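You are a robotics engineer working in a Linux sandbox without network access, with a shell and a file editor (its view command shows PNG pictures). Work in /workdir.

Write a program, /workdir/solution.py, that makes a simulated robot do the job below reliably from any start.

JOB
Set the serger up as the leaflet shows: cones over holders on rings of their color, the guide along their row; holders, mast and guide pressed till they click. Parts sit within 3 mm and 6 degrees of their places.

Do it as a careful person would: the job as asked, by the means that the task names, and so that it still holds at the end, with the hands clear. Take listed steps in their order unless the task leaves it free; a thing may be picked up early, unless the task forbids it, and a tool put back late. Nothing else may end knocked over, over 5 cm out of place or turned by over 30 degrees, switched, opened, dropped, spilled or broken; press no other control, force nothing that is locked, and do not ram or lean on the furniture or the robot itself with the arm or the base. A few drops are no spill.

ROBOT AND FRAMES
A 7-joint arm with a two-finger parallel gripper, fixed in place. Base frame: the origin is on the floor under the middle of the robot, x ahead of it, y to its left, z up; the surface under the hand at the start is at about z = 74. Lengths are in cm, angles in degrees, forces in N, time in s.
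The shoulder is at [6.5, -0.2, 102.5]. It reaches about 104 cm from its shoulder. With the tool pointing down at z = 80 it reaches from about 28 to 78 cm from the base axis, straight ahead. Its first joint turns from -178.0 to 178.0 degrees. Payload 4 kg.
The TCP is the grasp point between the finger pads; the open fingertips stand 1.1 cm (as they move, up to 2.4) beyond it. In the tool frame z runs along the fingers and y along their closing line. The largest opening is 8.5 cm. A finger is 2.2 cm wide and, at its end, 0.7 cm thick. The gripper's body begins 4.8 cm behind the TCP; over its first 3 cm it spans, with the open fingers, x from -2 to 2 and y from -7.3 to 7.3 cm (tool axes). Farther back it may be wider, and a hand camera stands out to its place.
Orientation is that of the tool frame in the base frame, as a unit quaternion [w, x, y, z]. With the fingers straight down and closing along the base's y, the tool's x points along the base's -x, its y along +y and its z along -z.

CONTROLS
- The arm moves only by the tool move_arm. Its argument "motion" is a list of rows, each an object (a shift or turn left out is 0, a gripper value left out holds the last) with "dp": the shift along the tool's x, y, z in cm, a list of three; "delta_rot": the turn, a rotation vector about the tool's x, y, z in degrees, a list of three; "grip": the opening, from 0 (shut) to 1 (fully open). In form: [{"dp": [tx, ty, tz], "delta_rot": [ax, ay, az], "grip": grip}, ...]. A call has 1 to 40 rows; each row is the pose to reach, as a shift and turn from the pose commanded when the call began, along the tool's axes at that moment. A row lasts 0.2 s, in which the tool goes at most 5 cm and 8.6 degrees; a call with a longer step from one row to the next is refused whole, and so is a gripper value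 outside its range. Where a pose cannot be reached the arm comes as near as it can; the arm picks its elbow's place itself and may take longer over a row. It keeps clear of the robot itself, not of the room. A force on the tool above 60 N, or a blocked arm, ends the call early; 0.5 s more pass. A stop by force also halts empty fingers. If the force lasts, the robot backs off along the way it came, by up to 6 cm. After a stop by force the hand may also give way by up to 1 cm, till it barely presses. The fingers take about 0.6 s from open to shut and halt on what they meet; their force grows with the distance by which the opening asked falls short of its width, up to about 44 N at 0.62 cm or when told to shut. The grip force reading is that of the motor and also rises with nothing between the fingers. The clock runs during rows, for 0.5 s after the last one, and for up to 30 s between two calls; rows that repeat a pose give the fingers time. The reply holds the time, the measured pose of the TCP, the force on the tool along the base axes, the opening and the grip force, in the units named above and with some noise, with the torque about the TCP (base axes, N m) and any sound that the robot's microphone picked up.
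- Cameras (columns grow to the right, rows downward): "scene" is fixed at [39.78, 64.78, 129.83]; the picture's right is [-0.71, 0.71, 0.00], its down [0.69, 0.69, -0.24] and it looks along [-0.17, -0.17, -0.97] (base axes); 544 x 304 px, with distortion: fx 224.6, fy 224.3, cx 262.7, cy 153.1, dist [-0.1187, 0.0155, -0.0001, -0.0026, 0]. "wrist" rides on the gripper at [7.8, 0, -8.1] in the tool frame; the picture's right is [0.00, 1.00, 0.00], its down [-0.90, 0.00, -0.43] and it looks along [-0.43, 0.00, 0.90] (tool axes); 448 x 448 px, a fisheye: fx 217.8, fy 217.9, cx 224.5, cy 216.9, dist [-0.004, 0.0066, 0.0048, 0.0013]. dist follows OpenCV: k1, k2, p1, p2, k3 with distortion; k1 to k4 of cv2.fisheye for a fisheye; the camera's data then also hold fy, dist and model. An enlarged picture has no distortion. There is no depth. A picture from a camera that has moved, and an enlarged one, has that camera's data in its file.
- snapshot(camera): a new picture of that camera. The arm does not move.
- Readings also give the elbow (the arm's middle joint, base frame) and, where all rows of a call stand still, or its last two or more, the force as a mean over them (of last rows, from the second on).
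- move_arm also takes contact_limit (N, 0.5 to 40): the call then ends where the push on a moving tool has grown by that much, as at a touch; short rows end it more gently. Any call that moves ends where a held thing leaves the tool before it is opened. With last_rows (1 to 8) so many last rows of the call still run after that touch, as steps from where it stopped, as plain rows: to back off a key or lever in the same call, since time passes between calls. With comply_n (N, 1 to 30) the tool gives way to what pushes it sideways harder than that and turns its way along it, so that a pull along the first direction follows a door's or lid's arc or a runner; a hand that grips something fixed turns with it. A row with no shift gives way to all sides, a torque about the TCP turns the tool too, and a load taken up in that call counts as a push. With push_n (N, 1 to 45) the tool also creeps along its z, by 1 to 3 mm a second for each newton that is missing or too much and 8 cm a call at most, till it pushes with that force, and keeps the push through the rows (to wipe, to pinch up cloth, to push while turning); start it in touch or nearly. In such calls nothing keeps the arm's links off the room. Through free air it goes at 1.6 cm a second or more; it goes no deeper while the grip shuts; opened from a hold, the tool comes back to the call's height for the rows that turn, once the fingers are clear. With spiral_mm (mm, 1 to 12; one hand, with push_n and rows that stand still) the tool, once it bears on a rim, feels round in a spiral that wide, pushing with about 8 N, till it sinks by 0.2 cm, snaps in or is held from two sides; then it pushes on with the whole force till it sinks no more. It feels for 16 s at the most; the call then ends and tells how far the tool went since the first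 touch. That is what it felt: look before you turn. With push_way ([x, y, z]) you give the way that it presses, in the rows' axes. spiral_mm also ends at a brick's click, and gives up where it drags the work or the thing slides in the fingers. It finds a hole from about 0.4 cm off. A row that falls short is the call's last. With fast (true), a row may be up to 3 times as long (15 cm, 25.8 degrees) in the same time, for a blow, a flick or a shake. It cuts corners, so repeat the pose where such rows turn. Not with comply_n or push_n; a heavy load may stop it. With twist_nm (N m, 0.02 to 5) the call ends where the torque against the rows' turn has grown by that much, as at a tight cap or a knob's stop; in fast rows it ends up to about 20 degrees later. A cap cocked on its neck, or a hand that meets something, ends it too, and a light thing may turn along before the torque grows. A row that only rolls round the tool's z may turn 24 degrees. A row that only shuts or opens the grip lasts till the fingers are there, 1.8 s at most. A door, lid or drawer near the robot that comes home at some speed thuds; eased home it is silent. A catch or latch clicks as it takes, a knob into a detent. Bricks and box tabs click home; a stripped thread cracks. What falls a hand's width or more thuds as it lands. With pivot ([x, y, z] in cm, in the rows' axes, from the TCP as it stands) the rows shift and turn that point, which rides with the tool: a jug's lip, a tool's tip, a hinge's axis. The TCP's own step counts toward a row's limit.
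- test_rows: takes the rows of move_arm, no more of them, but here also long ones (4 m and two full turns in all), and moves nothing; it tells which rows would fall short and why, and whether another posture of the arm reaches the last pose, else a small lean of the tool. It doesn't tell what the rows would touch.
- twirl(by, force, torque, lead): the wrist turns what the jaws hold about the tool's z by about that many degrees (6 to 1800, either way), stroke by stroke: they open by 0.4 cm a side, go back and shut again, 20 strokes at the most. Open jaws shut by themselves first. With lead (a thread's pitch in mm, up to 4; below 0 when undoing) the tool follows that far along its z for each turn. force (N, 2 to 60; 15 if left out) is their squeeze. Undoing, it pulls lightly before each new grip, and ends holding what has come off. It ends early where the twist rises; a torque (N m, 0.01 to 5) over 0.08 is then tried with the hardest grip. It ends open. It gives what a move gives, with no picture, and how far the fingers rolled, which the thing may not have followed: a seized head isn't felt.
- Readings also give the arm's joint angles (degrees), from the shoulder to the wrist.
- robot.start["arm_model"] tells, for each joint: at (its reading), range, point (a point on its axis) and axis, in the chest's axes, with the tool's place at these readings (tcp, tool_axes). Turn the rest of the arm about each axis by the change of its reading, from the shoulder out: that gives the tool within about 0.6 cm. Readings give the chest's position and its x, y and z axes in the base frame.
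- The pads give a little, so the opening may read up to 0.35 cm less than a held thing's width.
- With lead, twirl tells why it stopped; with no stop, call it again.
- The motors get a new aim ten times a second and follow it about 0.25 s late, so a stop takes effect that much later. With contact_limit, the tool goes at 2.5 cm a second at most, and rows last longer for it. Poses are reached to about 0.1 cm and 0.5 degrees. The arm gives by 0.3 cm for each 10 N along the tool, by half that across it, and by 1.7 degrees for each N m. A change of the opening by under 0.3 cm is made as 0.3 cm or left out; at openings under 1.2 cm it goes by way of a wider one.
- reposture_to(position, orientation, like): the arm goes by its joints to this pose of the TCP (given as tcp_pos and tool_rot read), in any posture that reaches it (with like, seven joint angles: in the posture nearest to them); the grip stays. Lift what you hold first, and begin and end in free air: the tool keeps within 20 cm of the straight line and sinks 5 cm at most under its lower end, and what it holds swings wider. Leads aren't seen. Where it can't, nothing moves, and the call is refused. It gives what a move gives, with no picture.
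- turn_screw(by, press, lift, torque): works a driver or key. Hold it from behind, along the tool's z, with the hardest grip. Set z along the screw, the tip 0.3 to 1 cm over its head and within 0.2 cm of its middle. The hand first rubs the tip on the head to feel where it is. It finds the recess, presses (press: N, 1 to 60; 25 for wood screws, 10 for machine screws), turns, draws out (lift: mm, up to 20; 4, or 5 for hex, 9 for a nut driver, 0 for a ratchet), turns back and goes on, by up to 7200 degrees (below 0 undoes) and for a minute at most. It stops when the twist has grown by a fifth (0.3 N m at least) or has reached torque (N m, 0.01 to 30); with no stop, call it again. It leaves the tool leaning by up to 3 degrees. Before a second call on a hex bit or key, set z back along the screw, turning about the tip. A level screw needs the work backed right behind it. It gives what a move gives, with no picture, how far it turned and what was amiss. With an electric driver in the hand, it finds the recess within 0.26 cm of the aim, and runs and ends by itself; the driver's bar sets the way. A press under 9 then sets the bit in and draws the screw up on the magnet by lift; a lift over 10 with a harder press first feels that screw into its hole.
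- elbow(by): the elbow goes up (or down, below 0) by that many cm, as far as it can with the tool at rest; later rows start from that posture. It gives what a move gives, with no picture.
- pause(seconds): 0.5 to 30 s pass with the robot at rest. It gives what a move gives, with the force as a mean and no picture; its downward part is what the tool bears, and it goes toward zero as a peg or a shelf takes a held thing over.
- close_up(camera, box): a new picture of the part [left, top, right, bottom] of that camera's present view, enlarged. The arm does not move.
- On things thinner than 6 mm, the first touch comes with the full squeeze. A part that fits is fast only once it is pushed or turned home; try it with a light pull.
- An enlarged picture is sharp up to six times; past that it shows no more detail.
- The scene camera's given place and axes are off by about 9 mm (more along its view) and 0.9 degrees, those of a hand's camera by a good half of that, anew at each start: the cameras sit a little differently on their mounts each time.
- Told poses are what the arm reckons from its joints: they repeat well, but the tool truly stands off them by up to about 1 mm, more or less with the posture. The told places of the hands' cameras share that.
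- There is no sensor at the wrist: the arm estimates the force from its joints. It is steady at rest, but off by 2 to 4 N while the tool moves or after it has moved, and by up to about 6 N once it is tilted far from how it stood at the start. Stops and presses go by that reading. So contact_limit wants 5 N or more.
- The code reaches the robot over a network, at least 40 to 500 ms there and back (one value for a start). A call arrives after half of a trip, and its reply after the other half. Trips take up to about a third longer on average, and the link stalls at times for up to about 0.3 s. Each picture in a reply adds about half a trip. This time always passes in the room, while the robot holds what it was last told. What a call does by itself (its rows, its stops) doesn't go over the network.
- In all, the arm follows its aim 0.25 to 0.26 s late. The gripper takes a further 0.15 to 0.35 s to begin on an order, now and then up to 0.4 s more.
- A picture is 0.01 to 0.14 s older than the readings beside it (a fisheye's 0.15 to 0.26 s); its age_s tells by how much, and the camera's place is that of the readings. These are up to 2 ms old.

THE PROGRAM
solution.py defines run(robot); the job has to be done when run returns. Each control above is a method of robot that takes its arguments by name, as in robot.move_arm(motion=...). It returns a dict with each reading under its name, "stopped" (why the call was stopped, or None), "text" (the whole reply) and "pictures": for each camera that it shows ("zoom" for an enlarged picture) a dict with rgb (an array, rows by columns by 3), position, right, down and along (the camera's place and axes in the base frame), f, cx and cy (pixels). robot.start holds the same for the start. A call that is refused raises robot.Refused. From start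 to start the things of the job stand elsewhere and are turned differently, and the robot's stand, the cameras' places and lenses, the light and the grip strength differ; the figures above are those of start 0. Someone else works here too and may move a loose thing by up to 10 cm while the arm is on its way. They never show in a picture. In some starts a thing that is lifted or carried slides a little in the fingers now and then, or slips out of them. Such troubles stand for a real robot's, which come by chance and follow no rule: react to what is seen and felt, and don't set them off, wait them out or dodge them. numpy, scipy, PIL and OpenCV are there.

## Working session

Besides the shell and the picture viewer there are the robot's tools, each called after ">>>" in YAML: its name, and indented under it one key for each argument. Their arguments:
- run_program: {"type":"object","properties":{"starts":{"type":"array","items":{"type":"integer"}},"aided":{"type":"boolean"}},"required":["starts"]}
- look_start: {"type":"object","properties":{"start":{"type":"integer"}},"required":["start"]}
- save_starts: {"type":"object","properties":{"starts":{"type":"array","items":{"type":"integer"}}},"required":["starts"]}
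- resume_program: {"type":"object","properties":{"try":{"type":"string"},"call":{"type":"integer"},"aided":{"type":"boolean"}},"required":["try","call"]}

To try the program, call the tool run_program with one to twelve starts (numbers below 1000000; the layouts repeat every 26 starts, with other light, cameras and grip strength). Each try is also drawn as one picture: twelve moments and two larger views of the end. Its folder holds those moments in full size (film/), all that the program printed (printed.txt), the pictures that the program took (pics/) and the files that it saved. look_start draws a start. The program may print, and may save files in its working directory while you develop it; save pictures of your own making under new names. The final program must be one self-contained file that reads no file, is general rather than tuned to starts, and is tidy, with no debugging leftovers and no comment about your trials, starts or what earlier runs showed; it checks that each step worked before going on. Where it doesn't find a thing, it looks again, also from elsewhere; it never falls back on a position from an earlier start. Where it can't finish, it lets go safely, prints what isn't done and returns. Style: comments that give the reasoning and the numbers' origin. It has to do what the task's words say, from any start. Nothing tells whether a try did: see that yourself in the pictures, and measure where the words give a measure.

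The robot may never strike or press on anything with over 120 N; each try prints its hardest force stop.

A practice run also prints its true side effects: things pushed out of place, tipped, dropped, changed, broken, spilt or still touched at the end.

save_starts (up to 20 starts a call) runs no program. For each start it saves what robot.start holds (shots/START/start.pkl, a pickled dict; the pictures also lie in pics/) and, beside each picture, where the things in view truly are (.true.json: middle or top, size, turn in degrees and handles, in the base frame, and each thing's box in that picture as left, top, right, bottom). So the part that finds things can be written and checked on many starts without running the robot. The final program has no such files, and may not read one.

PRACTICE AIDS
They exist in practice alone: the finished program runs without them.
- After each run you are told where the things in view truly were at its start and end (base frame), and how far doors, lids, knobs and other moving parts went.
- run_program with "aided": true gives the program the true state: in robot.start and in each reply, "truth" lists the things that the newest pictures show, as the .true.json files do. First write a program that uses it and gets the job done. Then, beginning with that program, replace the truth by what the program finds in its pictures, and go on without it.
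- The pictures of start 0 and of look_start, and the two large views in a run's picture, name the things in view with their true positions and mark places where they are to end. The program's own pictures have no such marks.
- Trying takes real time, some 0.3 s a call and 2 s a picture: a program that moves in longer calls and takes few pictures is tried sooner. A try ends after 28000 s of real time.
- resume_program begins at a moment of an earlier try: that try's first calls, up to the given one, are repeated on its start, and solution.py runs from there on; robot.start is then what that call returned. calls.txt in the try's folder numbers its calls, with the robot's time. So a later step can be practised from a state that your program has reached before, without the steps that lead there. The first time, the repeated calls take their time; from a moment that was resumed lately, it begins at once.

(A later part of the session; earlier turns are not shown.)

```bash
cd /workdir; wc -l dev/*.py; cat dev/p1_base.py dev/p2_arm.py
```

```text
    56 dev/calib.py
     1 dev/cfg.py
    13 dev/drop.py
    28 dev/geo.py
    64 dev/hook.py
    60 dev/lib0.py
    14 dev/lmont.py
    10 dev/mont.py
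    37 dev/off.py
    18 dev/ov.py
   145 dev/p1_base.py
   163 dev/p2_arm.py
   136 dev/p3_view.py
   101 dev/p4_parts.py
   212 dev/p5_fit.py
   342 dev/p6_bench.py
   220 dev/p7_job.py
    12 dev/pm.py
    13 dev/sh.py
    16 dev/sl.py
    26 dev/st.py
     2 dev/sub.py
    24 dev/t1.py
     9 dev/t2.py
    11 dev/t3.py
    17 dev/x2.py
    10 dev/x3.py
    48 dev/x_collect.py
   169 dev/x_job.py
  1977 total
"""Sets a serger up in the order of its leaflet: holders, cones, mast, guide, trim catcher.

Everything is found with the wrist camera. The four coloured rings give the serger's pose
and also calibrate the camera's mount. Each part is found by fitting its outline, measured
again in the fingers, put in its place, and checked there.

Units are cm, degrees and N; poses are 4 x 4 matrices. Sizes of the serger, its parts and
the hand were measured by triangulation, unless a comment names another source.
"""
from contextlib import suppress
from dataclasses import dataclass, field
from itertools import islice, product
from operator import itemgetter

import cv2
import numpy as np
from scipy.ndimage import maximum_filter1d, minimum_filter1d
from scipy.optimize import least_squares
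from scipy.spatial.distance import cdist
from scipy.spatial.transform import Rotation


class Setback(Exception):
    """A step did not work out; it may be tried again."""


class Lost(Exception):
    """There is no point in trying again."""


# ---------------------------------------------------------------- poses

def shift(x=0.0, y=0.0, z=0.0):
    pose = np.eye(4)
    pose[:3, 3] = x, y, z
    return pose


def turn(x=0.0, y=0.0, z=0.0):
    """The pose of a rotation vector."""
    pose = np.eye(4)
    pose[:3, :3] = cv2.Rodrigues(np.radians([x, y, z]))[0]
    return pose


inv = np.linalg.inv
norm = np.linalg.norm


def carry(pose, points):
    """Points of a pose's own frame, as seen from outside it."""
    return np.asarray(points, float) @ pose[:3, :3].T + pose[:3, 3]


def wrap(angle, period=360.0):
    return (angle + period / 2) % period - period / 2


def bearing(vector):
    return np.degrees(np.arctan2(vector[1], vector[0]))


def tilt_of(pose):
    return np.degrees(np.arccos(np.clip(pose[2, 2], -1, 1)))


def gap(a, b):
    """Distance and angle between two poses."""
    cosine = (np.trace(a[:3, :3].T @ b[:3, :3]) - 1) / 2
    return norm(a[:3, 3] - b[:3, 3]), np.degrees(np.arccos(np.clip(cosine, -1, 1)))


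FINGERS_DOWN = turn(x=180)


def hand_pose(point, heading, lean=0.0, roll=0.0):
    """The camera's side of the hand faces `heading`; the fingertips swing that way by `lean`."""
    return shift(*point) @ turn(z=heading) @ turn(y=-lean) @ turn(x=roll) @ FINGERS_DOWN


def hand_angles(pose):
    rotation = Rotation.from_matrix((pose @ FINGERS_DOWN)[:3, :3])
    heading, pitch, roll = rotation.as_euler('ZYX', degrees=True)
    return heading, -pitch, roll


# ---------------------------------------------------------------- shapes

def lathe(*profile):
    """Corner points of a round piece, from (height, radius) pairs."""
    angles = np.radians(np.arange(0, 360, 10))
    return np.vstack([np.c_[r * np.cos(angles), r * np.sin(angles), np.full(36, z)]
                      for z, r in profile])


def slab(length, width, low, high, rounding=0.0):
    """Corner points of a box with rounded upright edges."""
    disc = lathe((low, rounding), (high, rounding))[::3]
    return np.unique(np.vstack([disc + [x * (length / 2 - rounding), y * (width / 2 - rounding), 0]
                                for x, y in product((-1, 1), repeat=2)]), axis=0)


def box_corners(box):
    return list(product(*box.reshape(3, 2)))


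def chain(start, end, count):
    """A row of balls (x, y, z, radius); the planner sees all that moves as such balls."""
    return np.linspace(start, end, count)


def carry_balls(pose, balls):
    return np.c_[carry(pose, balls[:, :3]), balls[:, 3]]


TABLE = 74.0                 # from the task's description

# The serger's frame: origin on the table under the middle of the ring row, x from the yellow
# ring to the blue one, y away from the machine's body.
COLOURS = ('yellow', 'red', 'green', 'blue')
RING_X = (-11.4, -3.8, 3.8, 11.4)
RING_RADII = (2.59, 3.63)
PLATE = 3.2
PLATE_GREY = (0.93, 0.98, 1.09)      # its slightly blue colour under white light
RING_Z = 3.25
PIN_TOP = 8.2
SOCKET = (0.0, -4.7, 6.2)    # its mouth
TRAY = (-7.9, -26.7, 1.0)    # the middle of its floor
MAST_FOOT = 2.6              # the rod under the collar, which goes into the socket or the block
MAST_SHOULDER = 22.5         # top of the sleeve, on which the guide comes to rest
MAST_LENGTH = 24.4
BLOCK_HEIGHT = 3.4

# Boxes (x, x, y, y, z, z) in the serger's frame.
SERGER_BOXES = np.array([
    (-12.5, 12.5, -20.5, -9.0, 14.0, 24.6),      # head
    (0.0, 12.7, -21.7, -7.8, 9.0, 24.6),         # column
    (-10.2, 11.2, -22.7, -20.0, 18.3, 21.9),     # tension dials
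    (12.5, 15.2, -19.5, -10.5, 8.0, 20.0),       # hand wheel
    (-4.7, 13.2, -23.6, -5.9, 0.0, 9.6),         # bed
    (-13.2, -4.5, -21.0, -8.3, 0.0, 9.4),        # free arm
    (-13.9, 13.9, -23.6, -5.9, 0.0, 3.2),        # foot
    (-15.2, 15.2, -6.0, 4.1, 0.0, PLATE),        # ring plate
    (-13.3, -2.5, -29.8, -23.6, 0.0, 2.2),       # tray
])


# ---------------------------------------------------------------- the arm

FULL_OPENING = 8.5
GAPE = 1.6                   # how much wider than a part the fingers are when they come for it
WRIST_TO_TCP = 30.95         # this and the links' lengths: from robot.start['arm_model']
UPPER_ARM, FOREARM = 42.1, 31.4
SHOULDER = np.array([6.0, 0.0, 102.5])
# The wrist camera on the tool, as the task describes it (columns: right, down, along, place).
CAMERA = np.array([[0, -0.903, -0.43, 7.7], [1, 0, 0, 0], [0, -0.43, 0.903, -8.1], [0, 0, 0, 1]])


def fingertip(opening):
    """How far the tips stand beyond the TCP: they swing on links of 5.7 cm, from 1.1 to 2.4."""
    return np.sqrt(5.715 ** 2 - (opening / 2 - 0.49) ** 2) - 3.27


def finger_balls(opening):
    """The fingers with their linkage."""
    y, tip = opening / 2, fingertip(opening)
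    quarter = np.vstack([
        chain((0.6, y + 0.5, tip - 0.5, 0.6), (0.6, y + 0.7, tip - 3.6, 0.8), 5),
        chain((0.7, y + 1.0, tip - 4.6, 1.1), (0.9, 1.4, -8.0, 1.2), 4),
        chain((0.5, y + 2.4, tip - 5.0, 1.0), (0.5, 5.4 + opening / 9, -6.5 - opening / 4, 1.1), 4),
    ])
    return np.vstack([quarter * (a, b, 1, 1) for a, b in product((-1, 1), repeat=2)])


HAND_BALLS = np.vstack([
    chain((0, -1.5, -7.2, 2.5), (0, 1.5, -7.2, 2.5), 2),             # palm
    chain((0, 0, -11.5, 4.1), (0, 0, -WRIST_TO_TCP, 4.9), 8),        # wrist
    chain((4.5, 0, -12.0, 1.2), (8.3, 0, -9.7, 2.3), 3),             # camera on its bracket
    chain((6.5, -3.6, -15.0, 2.4), (6.5, 3.6, -15.0, 2.4), 4),       # sensor bar above it
    chain((-4.2, -1.3, -9.2, 1.8), (-4.2, 1.3, -9.2, 1.8), 2),       # box on the hand's back
    chain((-4.2, -1.3, -11.2, 1.8), (-4.2, 1.3, -11.2, 1.8), 2),
])


def wrist_and_elbow(pose):
    """Where these joints are with the elbow up; None if the arm is too short or too folded."""
    wrist = carry(pose, (0, 0, -WRIST_TO_TCP))
    line = wrist - SHOULDER
    span, level = norm(line), norm(line[:2])
    if not 30 < span < UPPER_ARM + FOREARM - 1.0 or level < 20:
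        return None
    slope = np.arctan2(line[2], level) + np.arccos(
        (span ** 2 + UPPER_ARM ** 2 - FOREARM ** 2) / (2 * span * UPPER_ARM))
    return wrist, SHOULDER + UPPER_ARM * np.r_[line[:2] / level * np.cos(slope), np.sin(slope)]


def reachable(pose):
    """Joints 6 and 7 end at 117 and 175 degrees; the margins leave room for the elbow's drift."""
    joints = wrist_and_elbow(pose)
    if joints is None:
        return False
    forearm = (joints[0] - joints[1]) / FOREARM
    hinge = np.cross(forearm, pose[:3, 2])
    bend = np.degrees(np.arctan2(norm(hinge), forearm @ pose[:3, 2]))
    return 15 < bend < 108 and -pose[:3, 1] @ hinge > np.cos(np.radians(150)) * norm(hinge)


def azimuth(pose):
    return bearing(pose[:3, 3] - SHOULDER)


def between(start, end, step=4.0, swing=7.0):
    """Poses from start (left out) to end. They circle the shoulder, and the heading is counted
    from straight outward, so the last joint never has to pass its end."""
    def polar(pose):
        heading, lean, roll = hand_angles(pose)
        return np.array([norm(pose[:2, 3] - SHOULDER[:2]), azimuth(pose), pose[2, 3],
                         wrap(heading - azimuth(pose)), lean, roll])

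    a, b = polar(start), polar(end)
    d = b - a
    length = norm([d[0], np.radians(d[1]) * max(a[0], b[0]), d[2]])
    angle = norm([d[1] + d[3], d[4]]) + abs(d[5])
    count = max(1, int(np.ceil(max(length / step, angle / swing))))
    poses = []
    for radius, around, z, heading, lean, roll in np.linspace(a, b, count + 1)[1:]:
        x, y = SHOULDER[:2] + radius * turn(z=around)[:2, 0]
        poses.append(hand_pose((x, y, z), around + heading, lean, roll))
    return poses


class Arm:
    """Moves by absolute poses and keeps the latest readings."""

    def __init__(self, robot):
        self.robot = robot
        self.clicked = False
        self.held_width = None       # the opening at which a part was gripped
        self.read(robot.start)

    def read(self, reply):
        self.reply = reply
        self.pose = shift(*reply['tcp_pos'])
        self.pose[:3, :3] = Rotation.from_quat(np.roll(reply['tool_rot'], -1)).as_matrix()
        self.opening = reply['grip_width']
        self.force = np.array(reply.get('mean force', reply['ft_force']))
        self.clicked |= any(word in str(reply.get('heard')) for word in ('snap', 'click'))

    def send(self, poses, grip=None, **options):
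        rows = []
        for pose in poses:
            step = inv(self.pose) @ pose
            rotation = Rotation.from_matrix(step[:3, :3]).as_rotvec(degrees=True)
            rows.append({'dp': step[:3, 3].tolist(), 'delta_rot': rotation.tolist()})
        if grip is not None:
            rows[0]['grip'] = float(np.clip(grip / FULL_OPENING, 0, 1))
        self.read(self.robot.move_arm(motion=rows, **options))

    def check_hold(self):
        if self.held_width is None:
            return
        if 'left the tool' in (self.reply['stopped'] or '') or self.opening < 0.4 * self.held_width:
            self.held_width = None
            raise Setback('it slipped out of the fingers')

    def follow(self, poses):
        """Through free air. 20 rows a call keep each call's turn well under half a circle."""
        poses = poses + poses[-1:]           # the arm lags: one more row lets it settle
        for first in range(0, len(poses), 20):
            part = poses[first:first + 20]
            self.send(part)
            self.check_hold()
            distance, angle = gap(self.pose, part[-1])
            if distance > 1.0 or angle > 3.0:
                raise Setback(f"the arm stopped short ({self.reply['stopped'] or 'out of reach'})")

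    def go(self, pose, step=4.0):
        self.follow(between(self.pose, pose, step))

    def settle(self, pose, point=(0, 0, 0)):
        """Trims the sideways error that a move has left at a point of the tool. The joints stick
        and then overshoot, so each trim is a part of the error only."""
        for _ in range(4):
            error = (carry(pose, point) - carry(self.pose, point))[:2]
            if norm(error) < 0.04:
                break
            self.follow([shift(*0.6 * error) @ self.pose])

    def feel(self, pose, limit=7.0, step=0.5):
        """Goes toward the pose until it touches something; returns the way that is left."""
        poses = between(self.pose, pose, step, swing=3.0)
        for first in range(0, len(poses), 40):
            self.send(poses[first:first + 40], contact_limit=limit)
            self.check_hold()
            if self.reply['stopped']:
                break
        return gap(self.pose, pose)[0]

    def grip(self, opening):
        self.held_width = None
        self.send([self.pose] * 2, grip=opening)

    def unwind(self, pose):
        """Goes by the joints into the posture that the planner assumes: elbow up, links in a plane."""
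        x, y, z, w = Rotation.from_matrix(pose[:3, :3]).as_quat().tolist()
        like = [azimuth(pose), 10, 0, 80, 0, 70, wrap(hand_angles(pose)[0] - azimuth(pose))]
        self.read(self.robot.reposture_to(position=pose[:3, 3].tolist(), orientation=[w, x, y, z],
                                          like=[float(angle) for angle in like]))
```

```bash
cd /workdir; cat dev/p3_view.py dev/p4_parts.py
```

```text
# ---------------------------------------------------------------- pictures

def lookup(image, pixels):
    """The image's values at an array of pixels (rows by columns by 2); 0 outside it."""
    pixels = np.clip(pixels, -10, 2000).astype(np.float32)
    return cv2.remap(image, pixels[..., 0], pixels[..., 1], cv2.INTER_LINEAR)


def paint(image, pixels, value):
    corners = cv2.convexHull(np.int32(np.clip(pixels, -4000, 4000) * 4))
    cv2.fillConvexPoly(image, corners, value, shift=2)


class View:
    """A picture of the wrist camera, fisheye or enlarged, with the camera's true pose."""

    def __init__(self, picture, mount):
        self.rgb = cv2.GaussianBlur(np.asarray(picture['rgb'], np.float32), (0, 0), 0.8)
        self.focal = np.array([picture['f'], picture.get('fy', picture['f'])])
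        self.centre = np.array([picture['cx'], picture['cy']])
        self.fisheye = picture['dist'] if picture.get('model') == 'fisheye' else None
        self.told = np.eye(4)
        self.told[:3] = np.transpose([picture[key] for key in ('right', 'down', 'along', 'position')])
        self.clear = np.ones(self.rgb.shape[:2], np.float32)     # 0 where something is in the way
        self.remount(mount)

    def remount(self, mount):
        self.pose = self.told @ mount
        self.eye = self.pose[:3, 3]

    def project(self, points):
        local = (np.asarray(points) - self.eye) @ self.pose[:3, :3]
        if self.fisheye is None:
            scale = 1 / np.maximum(local[..., 2:], 0.1)
        else:
            off = np.maximum(norm(local[..., :2], axis=-1, keepdims=True), 1e-9)
            angle = np.arctan2(off, local[..., 2:])
            scale = angle * np.polyval([*self.fisheye[::-1], 1], angle ** 2) / off
        return local[..., :2] * scale * self.focal + self.centre

    def cover(self, points):
        paint(self.clear, self.project(points), 0)


def level_grid(middle, half, cell, z):
    """Points of a level square; looking them up in a picture gives a map seen from above."""
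    ticks = np.arange(-half, half + cell / 2, cell)
    x, y = np.meshgrid(middle[0] + ticks, middle[1] + ticks)
    return np.dstack([x, y, np.full_like(x, z)])


def band(inner, outer, cell):
    """A kernel that averages over a ring."""
    ticks = np.arange(-int(outer / cell), int(outer / cell) + 1) * cell
    radius = np.hypot(*np.meshgrid(ticks, ticks))
    kernel = ((radius >= inner) & (radius <= outer)).astype(np.float32)
    return kernel / kernel.sum()


# ---------------------------------------------------------------- the rings

# Each ring's colour against grey, as weights on red, green and blue.
RING_TINTS = np.float32([(0.5, 0.5, -1), (1, -1, 0), (-1, 1, 0), (-0.5, -0.5, 1)])


def spot_rings(view):
    """The serger's rough pose, or None: where all four rings stand out, in a row and in order."""
    cell = 0.4
    grid = level_grid(view.eye, 50, cell, TABLE + PLATE)
    tints = np.log(lookup(view.rgb, view.project(grid)) + 10) @ RING_TINTS.T
    ring = cv2.filter2D(tints, -1, band(2.7, 3.5, cell))
    inside = cv2.filter2D(tints, -1, band(0.0, 2.2, cell))
    contrast = ring - np.maximum(inside, 0)
    best, pose = 0.15, None                  # a ring gives 0.35 or more, wood grain next to 0
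    for yaw in range(0, 360, 2):
        along = turn(z=yaw)[:2, 0] / cell
        rows = [cv2.warpAffine(contrast[..., k], np.c_[np.eye(2), -x * along], grid.shape[:2])
                for k, x in enumerate(RING_X)]
        score = np.prod(np.maximum(rows, 0), axis=0) ** 0.25 * (np.min(rows, axis=0) > 0.1)
        if score.max() > best:
            x, y, _ = grid.reshape(-1, 3)[score.argmax()]
            best, pose = score.max(), shift(x, y, TABLE) @ turn(z=yaw)
    return pose


def ring_edges(view, serger, search):
    """The rings' edges within `search` cm of where they are expected: for each its point in the
    serger's frame, the pixel where it was seen, and the edge's normal in cm per pixel."""
    offsets = np.linspace(-search, search, 41)
    spokes = lathe((0, 1))
    found = []
    for (x, tint), (radius, sign) in product(zip(RING_X, RING_TINTS), zip(RING_RADII, (1, -1))):
        def pixels(radii, directions=spokes):
            return view.project(carry(serger, radii * directions + (x, 0, RING_Z)))

        lines = pixels((radius + offsets)[:, None], spokes[:, None])
        profile = sign * lookup(view.rgb @ tint, lines)
        slope = np.gradient(profile, axis=1)
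        peak = np.maximum(slope - slope.max(axis=1, keepdims=True) / 2, 1e-9)
        seen = pixels(radius + (peak @ offsets / peak.sum(axis=1))[:, None])
        tangent = pixels(radius, np.roll(spokes, 1, 0)) - pixels(radius, np.roll(spokes, -1, 0))
        normal = tangent[:, ::-1] * (1, -1)
        normal *= 2 * search / np.sum(normal * (lines[:, -1] - lines[:, 0]), axis=1, keepdims=True)
        good = (lookup(view.clear, lines).min(axis=1) > 0.99) & (np.ptp(profile, axis=1) > 12)
        good &= peak.sum(axis=1) > 2
        found.append(np.c_[radius * spokes + (x, 0, RING_Z), seen, normal][good])
    return np.vstack(found)


def fit_rings(views, serger, mount, searches, free_mount):
    """Refines the serger's pose, and with `free_mount` the camera's mount as well.
    Also returns how many edge points agree to half a millimetre."""
    # The mount is off by about 0.5 cm and 0.5 degrees (task); the table's height is known.
    spread = np.array([5, 5, 10] + [0.5] * 6 * free_mount)

    def unpack(x):
        x = np.r_[x * spread, np.zeros(6)]
        return serger @ shift(*x[:2]) @ turn(z=x[2]), mount @ shift(*x[3:6]) @ turn(*x[6:9])

    def misfit(x):
        new_serger, new_mount = unpack(x)
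        rows = []
        for view, edge in zip(views, edges):
            view.remount(new_mount)
            miss = view.project(carry(new_serger, edge[:, :3])) - edge[:, 3:5]
            rows.append(np.sum(miss * edge[:, 5:], axis=1))
        return np.concatenate(rows + [0.05 * x])

    for search in searches:
        edges = [ring_edges(view, serger, search) for view in views]
        result = least_squares(misfit, np.zeros(len(spread)), loss='soft_l1', f_scale=0.05)
        agreeing = np.sum(abs(misfit(result.x)[:-len(spread)]) < 0.05)
        serger, mount = unpack(result.x)
    return serger, mount, agreeing


# ---------------------------------------------------------------- the parts

@dataclass(eq=False)
class Kind:
    """A sort of part. Its frame has the origin in the middle of its foot, and z up."""
    name: str
    pieces: list                 # convex pieces; a flat one stands for a rim or a hole
    balls: np.ndarray = None     # its bulk, for the planner
    period: int = 0              # the turn after which it looks the same; 0 if it is round
    width: float = 0.0           # between the fingers
    holds: list = field(default_factory=list)        # (point between the pads, heading, cost)
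    depth: float = 0.0           # how far the fingertips reach past that point
    entry: float = 0.0           # its height over its seat where it meets pin, socket or tray
    landmark: 'Kind' = None      # what marks its seat, in the frame of the seated part
    clicks: bool = False

    def corners(self, pose):
        return carry(pose, np.vstack(self.pieces))

    def stances(self):
        """The ways it can stand, in steps that move its ends by about a centimetre."""
        step = min(10, int(110 / np.ptp(self.corners(np.eye(4))[:, 0])))
        return [turn(z=yaw) for yaw in range(0, self.period or 1, step)]


def all_round(z):
    return [((0, 0, z), heading, 0) for heading in range(0, 360, 15)]


RING = Kind('ring', [lathe((RING_Z - PLATE, RING_RADII[1])), lathe((0.06, RING_RADII[0]))])
# Held by its neck: if the fingers slide in a hard press, they come to rest on the ribs.
HOLDER = Kind(
    'holder',
    [lathe((0, 2.45), (0.18, 2.45), (1.9, 1.7)), lathe((2.25, 1.2), (3.75, 1.2)),
     lathe((4, 1.14)), lathe((4.01, 0.33))],
    np.vstack([np.c_[lathe((0.9, 1.5))[::6], np.full(6, 1.1)], [(0, 0, 3, 1.5)]]),
    width=2.35, holds=all_round(3.45), depth=0.7, entry=PIN_TOP - PLATE, landmark=RING, clicks=True)
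CONE = Kind(
    'cone',
    [lathe((0, 3.07), (1.55, 2.87)), lathe((1.55, 3.16), (9.9, 2.02)), lathe((9.9, 2.02)),
     lathe((9.92, 1.2), (11.06, 1.0)), lathe((11.06, 0.73))],
    np.vstack([np.c_[lathe((1, 2))[::6], np.full(6, 1.3)], chain((0, 0, 3, 3), (0, 0, 9, 2.4), 4)]),
    width=4.9, holds=all_round(7.0), depth=0.5, entry=PIN_TOP - PLATE, landmark=RING)
MAST = Kind(
    'mast',
    [lathe((0, 0.39), (2.8, 0.39)), lathe((2.8, 0.75), (4.2, 0.75)),
     lathe((4.2, 0.39), (18.8, 0.39)), lathe((18.8, 0.75), (MAST_SHOULDER, 0.75)),
     lathe((MAST_SHOULDER, 0.39), (24.25, 0.39)), lathe((MAST_LENGTH, 0.33))],
    chain((0, 0, 0.6, 0.9), (0, 0, 23.8, 0.9), 18),
    width=1.55, holds=all_round(20.5), depth=1.8, entry=MAST_FOOT, clicks=True,
    landmark=Kind('socket', [lathe((MAST_FOOT, 1.06)), lathe((MAST_FOOT + 0.01, 0.44))]))
# Held by its hub, best across the bar, which then takes the fingertips' push.
GUIDE = Kind(
    'guide',
    [slab(25, 1.38, 0.1, 1.0), lathe((0, 1.09), (2.1, 1.09)), lathe((2.4, 0.99))],
    np.vstack([chain((-12, 0, 0.9, 1.1), (12, 0, 0.9, 1.1), 17), [(0, 0, 1.3, 1.5)]]),
    period=180, width=2.15, depth=0.65, entry=MAST_LENGTH - MAST_SHOULDER, clicks=True,
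    holds=[(point, heading, abs(heading % 180 - 90)) for point, heading, _ in all_round(2.0)],
    landmark=Kind('mast tip', [piece - (0, 0, MAST_SHOULDER) for piece in MAST.pieces[3:]]))
# Pinched by one wall, so that the thin box isn't squeezed; a long wall keeps it nearer level.
CATCHER = Kind(
    'trim catcher',
    [np.vstack([slab(9.5, 4.7, 0, 0, 0.5), slab(9.95, 5.16, 5, 5, 0.5)]),
     slab(9.95, 5.16, 5, 5, 0.5), slab(9.42, 4.64, 5.01, 5.01, 0.35)],
    np.array(list(product((-3.9, -1.3, 1.3, 3.9), (-1.5, 1.5), (1.2, 3.8), (1.5,)))),
    period=180, width=0.25, depth=1.3, entry=1.2,
    holds=[((0, y, 3.7), heading, 0) for y, heading in product((-2.43, 2.43), (0, 180))]
    + [((x, 0, 3.7), heading, 100) for x, heading in product((-4.82, 4.82), (90, 270))],
    landmark=Kind('tray', [slab(10.8, 6.04, -1, 1.2, 0.65), slab(10.3, 5.55, 1.21, 1.21, 0.4)]))
# The mast's block and the leaflet (an A3 card that leans back) stay where they are.
BLOCK = Kind(
    'mast block', [slab(8, 8, 0, BLOCK_HEIGHT), slab(8, 8, BLOCK_HEIGHT, BLOCK_HEIGHT)],
    np.array(list(product(*[(-3.1, -1, 1, 3.1)] * 2, (2.4,), (1.4,)))), period=90)
LEAFLET = Kind(
    'leaflet', [np.array([(x, y, 1.96 * y) for x, y in product((-21, 21), (0, 4))])],
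    np.vstack([chain((x, 1.2, 0.5, 1.5), (x, 14, 25.5, 1.5), 12) for x in np.linspace(-20, 20, 17)]),
    period=360)


@dataclass(eq=False)
class Part:
    kind: Kind
    paint: str
    pose: np.ndarray = None      # None while it isn't known
    seat: np.ndarray = None
    seated: bool = False
    home: np.ndarray = None      # where it was first found
    last_seen: np.ndarray = None
    tried: list = field(default_factory=list)        # the hand's poses in earlier attempts

    def __str__(self):
        return f'{self.paint} {self.kind.name}' if self.kind is CONE else self.kind.name

    def update(self, pose):
        """Notes its new pose; with None, that it has left the old one."""
        self.pose = pose
        if pose is not None:
            self.last_seen = np.r_[self.kind.corners(pose).mean(axis=0)[:2], TABLE]
            self.home = pose if self.home is None else self.home
```

```bash
cd /workdir; cat dev/p5_fit.py
```

```text
# ---------------------------------------------------------------- finding parts in pictures

def hulls(view, kind, pose):
    """The corners of each piece's outline in the part's frame, the farthest piece first."""
    eye = carry(inv(pose), view.eye)
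    pieces = sorted(kind.pieces, key=lambda piece: -abs(piece[:, 2].mean() - eye[2]))
    return [piece[cv2.convexHull(np.float32(view.project(carry(pose, piece))), returnPoints=False)[:, 0]]
            for piece in pieces]


def silhouette(view, kind, pose):
    shape = np.zeros_like(view.clear)
    for piece in [*kind.pieces, kind.balls[:, :3]]:
        paint(shape, view.project(carry(pose, piece)), 1)
    return shape


def outline(view, kind, pose):
    """Points on the part's visible edges, in its frame, and the edges' normals in the picture."""
    free = view.clear.copy()
    points, normals = [], []
    for corners in hulls(view, kind, pose)[::-1]:
        corners = np.vstack([corners, corners[:1]])
        pixels = view.project(carry(pose, corners))
        sides = np.diff(pixels, axis=0)
        lengths = norm(sides, axis=1) + 1e-9
        run = np.r_[0, np.cumsum(lengths)]
        stops = np.linspace(0, run[-1], int(np.clip(run[-1] / 8, 24, 120)), endpoint=False)
        side = np.searchsorted(run, stops, side='right') - 1
        along = np.transpose([np.interp(stops, run, column) for column in corners.T])
        seen = lookup(free, view.project(carry(pose, along))[None])[0] > 0.5
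        points.append(along[seen])
        normals.append((sides[:, ::-1] * (1, -1) / lengths[:, None])[side][seen])
        paint(free, pixels, 0)
    return np.vstack(points), np.vstack(normals)


def edge_profiles(view, pixels, normals, reach):
    """For each pixel, where edges cross its normal within `reach` pixels: 0 (none) to 1 (clear)."""
    lines = pixels[:, None] + np.arange(-reach, reach + 1)[:, None] * normals[:, None]
    sideways = (normals[:, ::-1] * (1, -1))[:, None]
    colour = np.mean([lookup(view.rgb, lines + k * sideways) for k in (-3, -1.5, 0, 1.5, 3)], axis=0)
    change = np.gradient(colour, axis=1)
    crest = norm(change, axis=2) >= maximum_filter1d(norm(change, axis=2), 5, axis=1)
    slope = norm(change / (colour + 20), axis=2)
    crest &= minimum_filter1d(lookup(view.clear, lines), 5, axis=1) > 0.99
    return np.float32(crest * slope ** 2 / (slope ** 2 + 0.04 ** 2))     # grain gives about 0.015


def edge_votes(view, kind, poses, moves):
    """For each small move of a part, the share of its outline that then lies on edges; None if
    it is out of sight. `poses` are the part's pose, and that after a hundredth of each unit move."""
    points, normals = outline(view, kind, poses[0])
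    if len(points) < 20:
        return None
    pixels, *nudged = [view.project(carry(pose, points)) for pose in poses]
    offsets = moves @ np.sum(100 * (nudged - pixels) * normals, axis=2)
    blur = np.clip(0.25 * offsets.std(), 2, 10)
    reach = int(min(abs(offsets).max() + 3 * blur, 150))
    profiles = edge_profiles(view, pixels, normals, reach)
    near = np.max([np.roll(profiles, k, axis=1) * np.float32(np.exp(-0.5 * (k / blur) ** 2))
                   for k in range(-int(2.5 * blur), int(2.5 * blur) + 1)], axis=0)
    rows = np.broadcast_to(np.arange(len(points)), offsets.shape)
    weights = 1 / np.sum((normals @ normals.T) ** 8, axis=1)    # a rod's ends count as its sides do
    return lookup(near, np.dstack([offsets + reach, rows])) @ weights / weights.sum()


def fit_outline(views, kind, pose, play, frame=None):
    """Moves a part until its edges lie on the pictures'. `play` is how far it may be off along
    and about the axes of `frame`. Returns its pose and the share of its edges that were found.

    Each round scores many random moves and draws the next ones around the best (cross-entropy
    search). Unlike a descent, this isn't caught by shadows or ribs next to the true edge."""
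    frame = shift(*pose[:3, 3]) if frame is None else frame
    inner = inv(frame) @ pose

    def posed(move):
        return frame @ shift(*(move * play)[:3]) @ turn(*(move * play)[3:]) @ inner

    random = np.random.default_rng(0)
    best, spread = np.zeros(6), np.eye(6) / 4
    for _ in range(10):
        moves = random.multivariate_normal(np.zeros(6), spread, 2000)
        poses = [posed(best + step) for step in np.vstack([np.zeros(6), np.eye(6) / 100])]
        votes = [edge_votes(view, kind, poses, moves) for view in views]
        votes = [vote for vote in votes if vote is not None]
        if not votes:
            return pose, 0.0
        shares = np.mean(votes, axis=0)
        # A slight pull toward the first guess settles what the pictures leave open.
        elite = np.argsort(0.02 * abs(best + moves).sum(axis=1) - shares)[:40]
        best, spread = best + moves[elite].mean(axis=0), 1.5 * np.cov(moves[elite].T)
    return posed(best), shares[elite[0]]


# Ranges of hue, saturation and brightness (the table's is 1), set midway between the
# values measured on the parts and on the wood around them.
PAINTS = {
    'wood': ((22, 37), (0.2, 1), (0, 9)),
    'yellow': ((39, 65), (0.45, 1), (0, 9)),
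    'red': ((-15, 9), (0.45, 1), (0.5, 9)),
    'green': ((90, 165), (0.25, 1), (0, 9)),
    'blue': ((219, 250), (0.35, 1), (0, 9)),
    'teal': ((185, 219), (0.22, 1), (0, 9)),
    'brown': ((-20, 24), (0.1, 0.7), (0, 0.95)),
    'black': ((-60, 300), (0, 0.3), (0, 0.95)),
    'white': ((-60, 300), (0, 0.2), (0.8, 9)),
}


def colour_layers(view, cast, colour):
    """The pixels of that colour, and those that suit as the surroundings of a part of that
    colour: wood fully, anything else by half."""
    hsv = cv2.cvtColor(np.float32(view.rgb / cast / 100), cv2.COLOR_RGB2HSV)
    hsv[..., 0] = wrap(hsv[..., 0] - 120) + 120

    def mask(name):
        low, high = np.transpose(PAINTS[name])
        return np.all((hsv >= low) & (hsv <= high), axis=2) * view.clear

    wood = mask('wood')
    if wood.any():
        hsv[..., 2] /= np.median(hsv[wood > 0, 2])
    return mask(colour), (1 - mask(colour)) * (1 + wood) / 2


def match_silhouette(view, layers, kind, pose, reach):
    """Slides a part up to `reach` cm over the table, to where its silhouette has its colour and
    the border around it has the table's. Returns a score (up to 1) and the pose."""
    middle = kind.corners(pose).mean(axis=0)
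    centre, *beside = view.project(middle + [(0, 0, 0), (1, 0, 0), (0, 1, 0)])
    per_cm = np.transpose(beside - centre)
    pieces = [view.project(carry(pose, piece)) for piece in kind.pieces]
    low, size = np.vstack(pieces).min(axis=0), np.ptp(np.vstack(pieces), axis=0)
    if size.max() > 900 or abs(centre).max() > 900:
        return 0.0, pose
    border, slide = int(0.8 * norm(per_cm)) + 2, int(reach * norm(per_cm))
    low, size = np.floor(low) - border, size.astype(int) + 2 * border + 2
    windows = [cv2.warpAffine(layer, np.c_[np.eye(2), slide - low], tuple(size + 2 * slide))
               for layer in layers]
    inside = np.zeros(size[::-1], np.uint8)
    for piece in pieces:
        paint(inside, piece - low, 1)
    if windows[0].sum() < 0.25 * inside.sum():
        return 0.0, pose
    around = (cv2.distanceTransform(1 - inside, cv2.DIST_L2, 3) <= border) - inside
    shares = [cv2.matchTemplate(window, np.float32(area / area.sum()), cv2.TM_CCORR)
              for window, area in zip(windows, (inside, around))]
    _, score, _, corner = cv2.minMaxLoc(shares[0] * shares[1] ** 2)
    return score, shift(*np.linalg.solve(per_cm, np.subtract(corner, slide))) @ pose


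def sightings(view, layers, kind, stances, middle, radius):
    """Where a part may be, in one of its stances, around a spot on the table; best first."""
    def best_at(spot, reach):
        return max((match_silhouette(view, layers, kind, shift(*spot[:2], TABLE) @ stance, reach)
                    for stance in stances), key=itemgetter(0))

    cell = max(5.0, np.ptp(kind.corners(stances[0])[:, 0]) / 3)
    spots = level_grid(middle, cell * round(radius / cell), cell, TABLE).reshape(-1, 3)
    rough = [best_at(spot, 0.55 * cell) for spot in spots if norm(spot[:2] - middle[:2]) < radius + cell / 2]
    tried = []
    for score, pose in sorted(rough, key=itemgetter(0), reverse=True)[:12]:
        for _ in range(3 * (score > 0.12)):      # the silhouette changes as the part is moved
            score, pose = best_at(pose[:, 3], 0.3 * cell)
        if score > 0.22 and all(gap(pose, other)[0] > 1.5 for other in tried):
            tried.append(pose)
            yield pose


def tumbled_sightings(views, masks, kind, cells):
    """Poses of any tilt in which the whole part lies on its colour in several views; best first.
    `cells` are layers of points that fill the free space in which it may be."""
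    def support(points):
        return np.mean([lookup(mask, view.project(points)) for view, mask in zip(views, masks)], axis=0)

    random = np.random.default_rng(0)
    pieces = kind.pieces[1:4:2] if kind is MAST else kind.pieces     # only sleeve and collar are black
    corners = np.vstack([0.88 * piece + 0.12 * piece.mean(axis=0) for piece in pieces])
    points = random.choice(corners[:144], 48)
    cells = np.vstack([layer[support(layer[None])[0] > 0.7] for layer in cells if len(layer)])
    for _ in range(3):
        if len(cells) < 5:
            return
        # Things mostly come to rest upright or on a side; the rounds below free the tilt.
        angles = random.uniform(0, 360, (20000, 3)) // (1, 90, 90) * (1, 90, 90)
        turns = Rotation.from_euler('ZXZ', angles, degrees=True)
        middle = points.mean(axis=0)
        places = random.choice(cells, len(turns)) - turns.apply(random.choice(points, len(turns)) - middle)
        for step in np.geomspace(1.0, 0.1, 10):
            cloud = np.einsum('nij,mj->nmi', turns.as_matrix(), points - middle) + places[:, None]
            scores = np.mean(support(cloud) * (cloud[..., 2] > TABLE), axis=1)
            elite = np.argsort(-scores)[:60].repeat(40)
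            pose = shift(*places[elite[0]]) @ turn(*turns[elite[0]].as_rotvec(degrees=True)) @ shift(*-middle)
            noise = random.normal(0, 0.5 * step, (2, len(elite), 3))
            places = places[elite] + noise[0]
            turns = Rotation.from_rotvec(noise[1] / norm(points.std(axis=0))) * turns[elite]
        if scores.max() > 0.55:
            yield pose
        cells = cells[cdist(cells, carry(pose, points)).min(axis=1) > 3]


def fit_any_side(views, kind, pose):
    """Colour doesn't tell a box's open side from the others, or a holder's two ends; edges do."""
    corners = kind.corners(np.eye(4))
    middle = shift(*(corners.min(axis=0) + corners.max(axis=0)) / 2)
    frame = shift(*(pose @ middle)[:3, 3])
    fits = [fit_outline(views, kind, pose @ middle @ turn(x=roll) @ inv(middle), (1, 1, 1, 15, 15, 15), frame)
            for roll in range(0, 360, 90)]
    return fit_outline(views, kind, max(fits, key=itemgetter(1))[0], (0.4, 0.4, 0.6, 6, 6, 6), frame)
```

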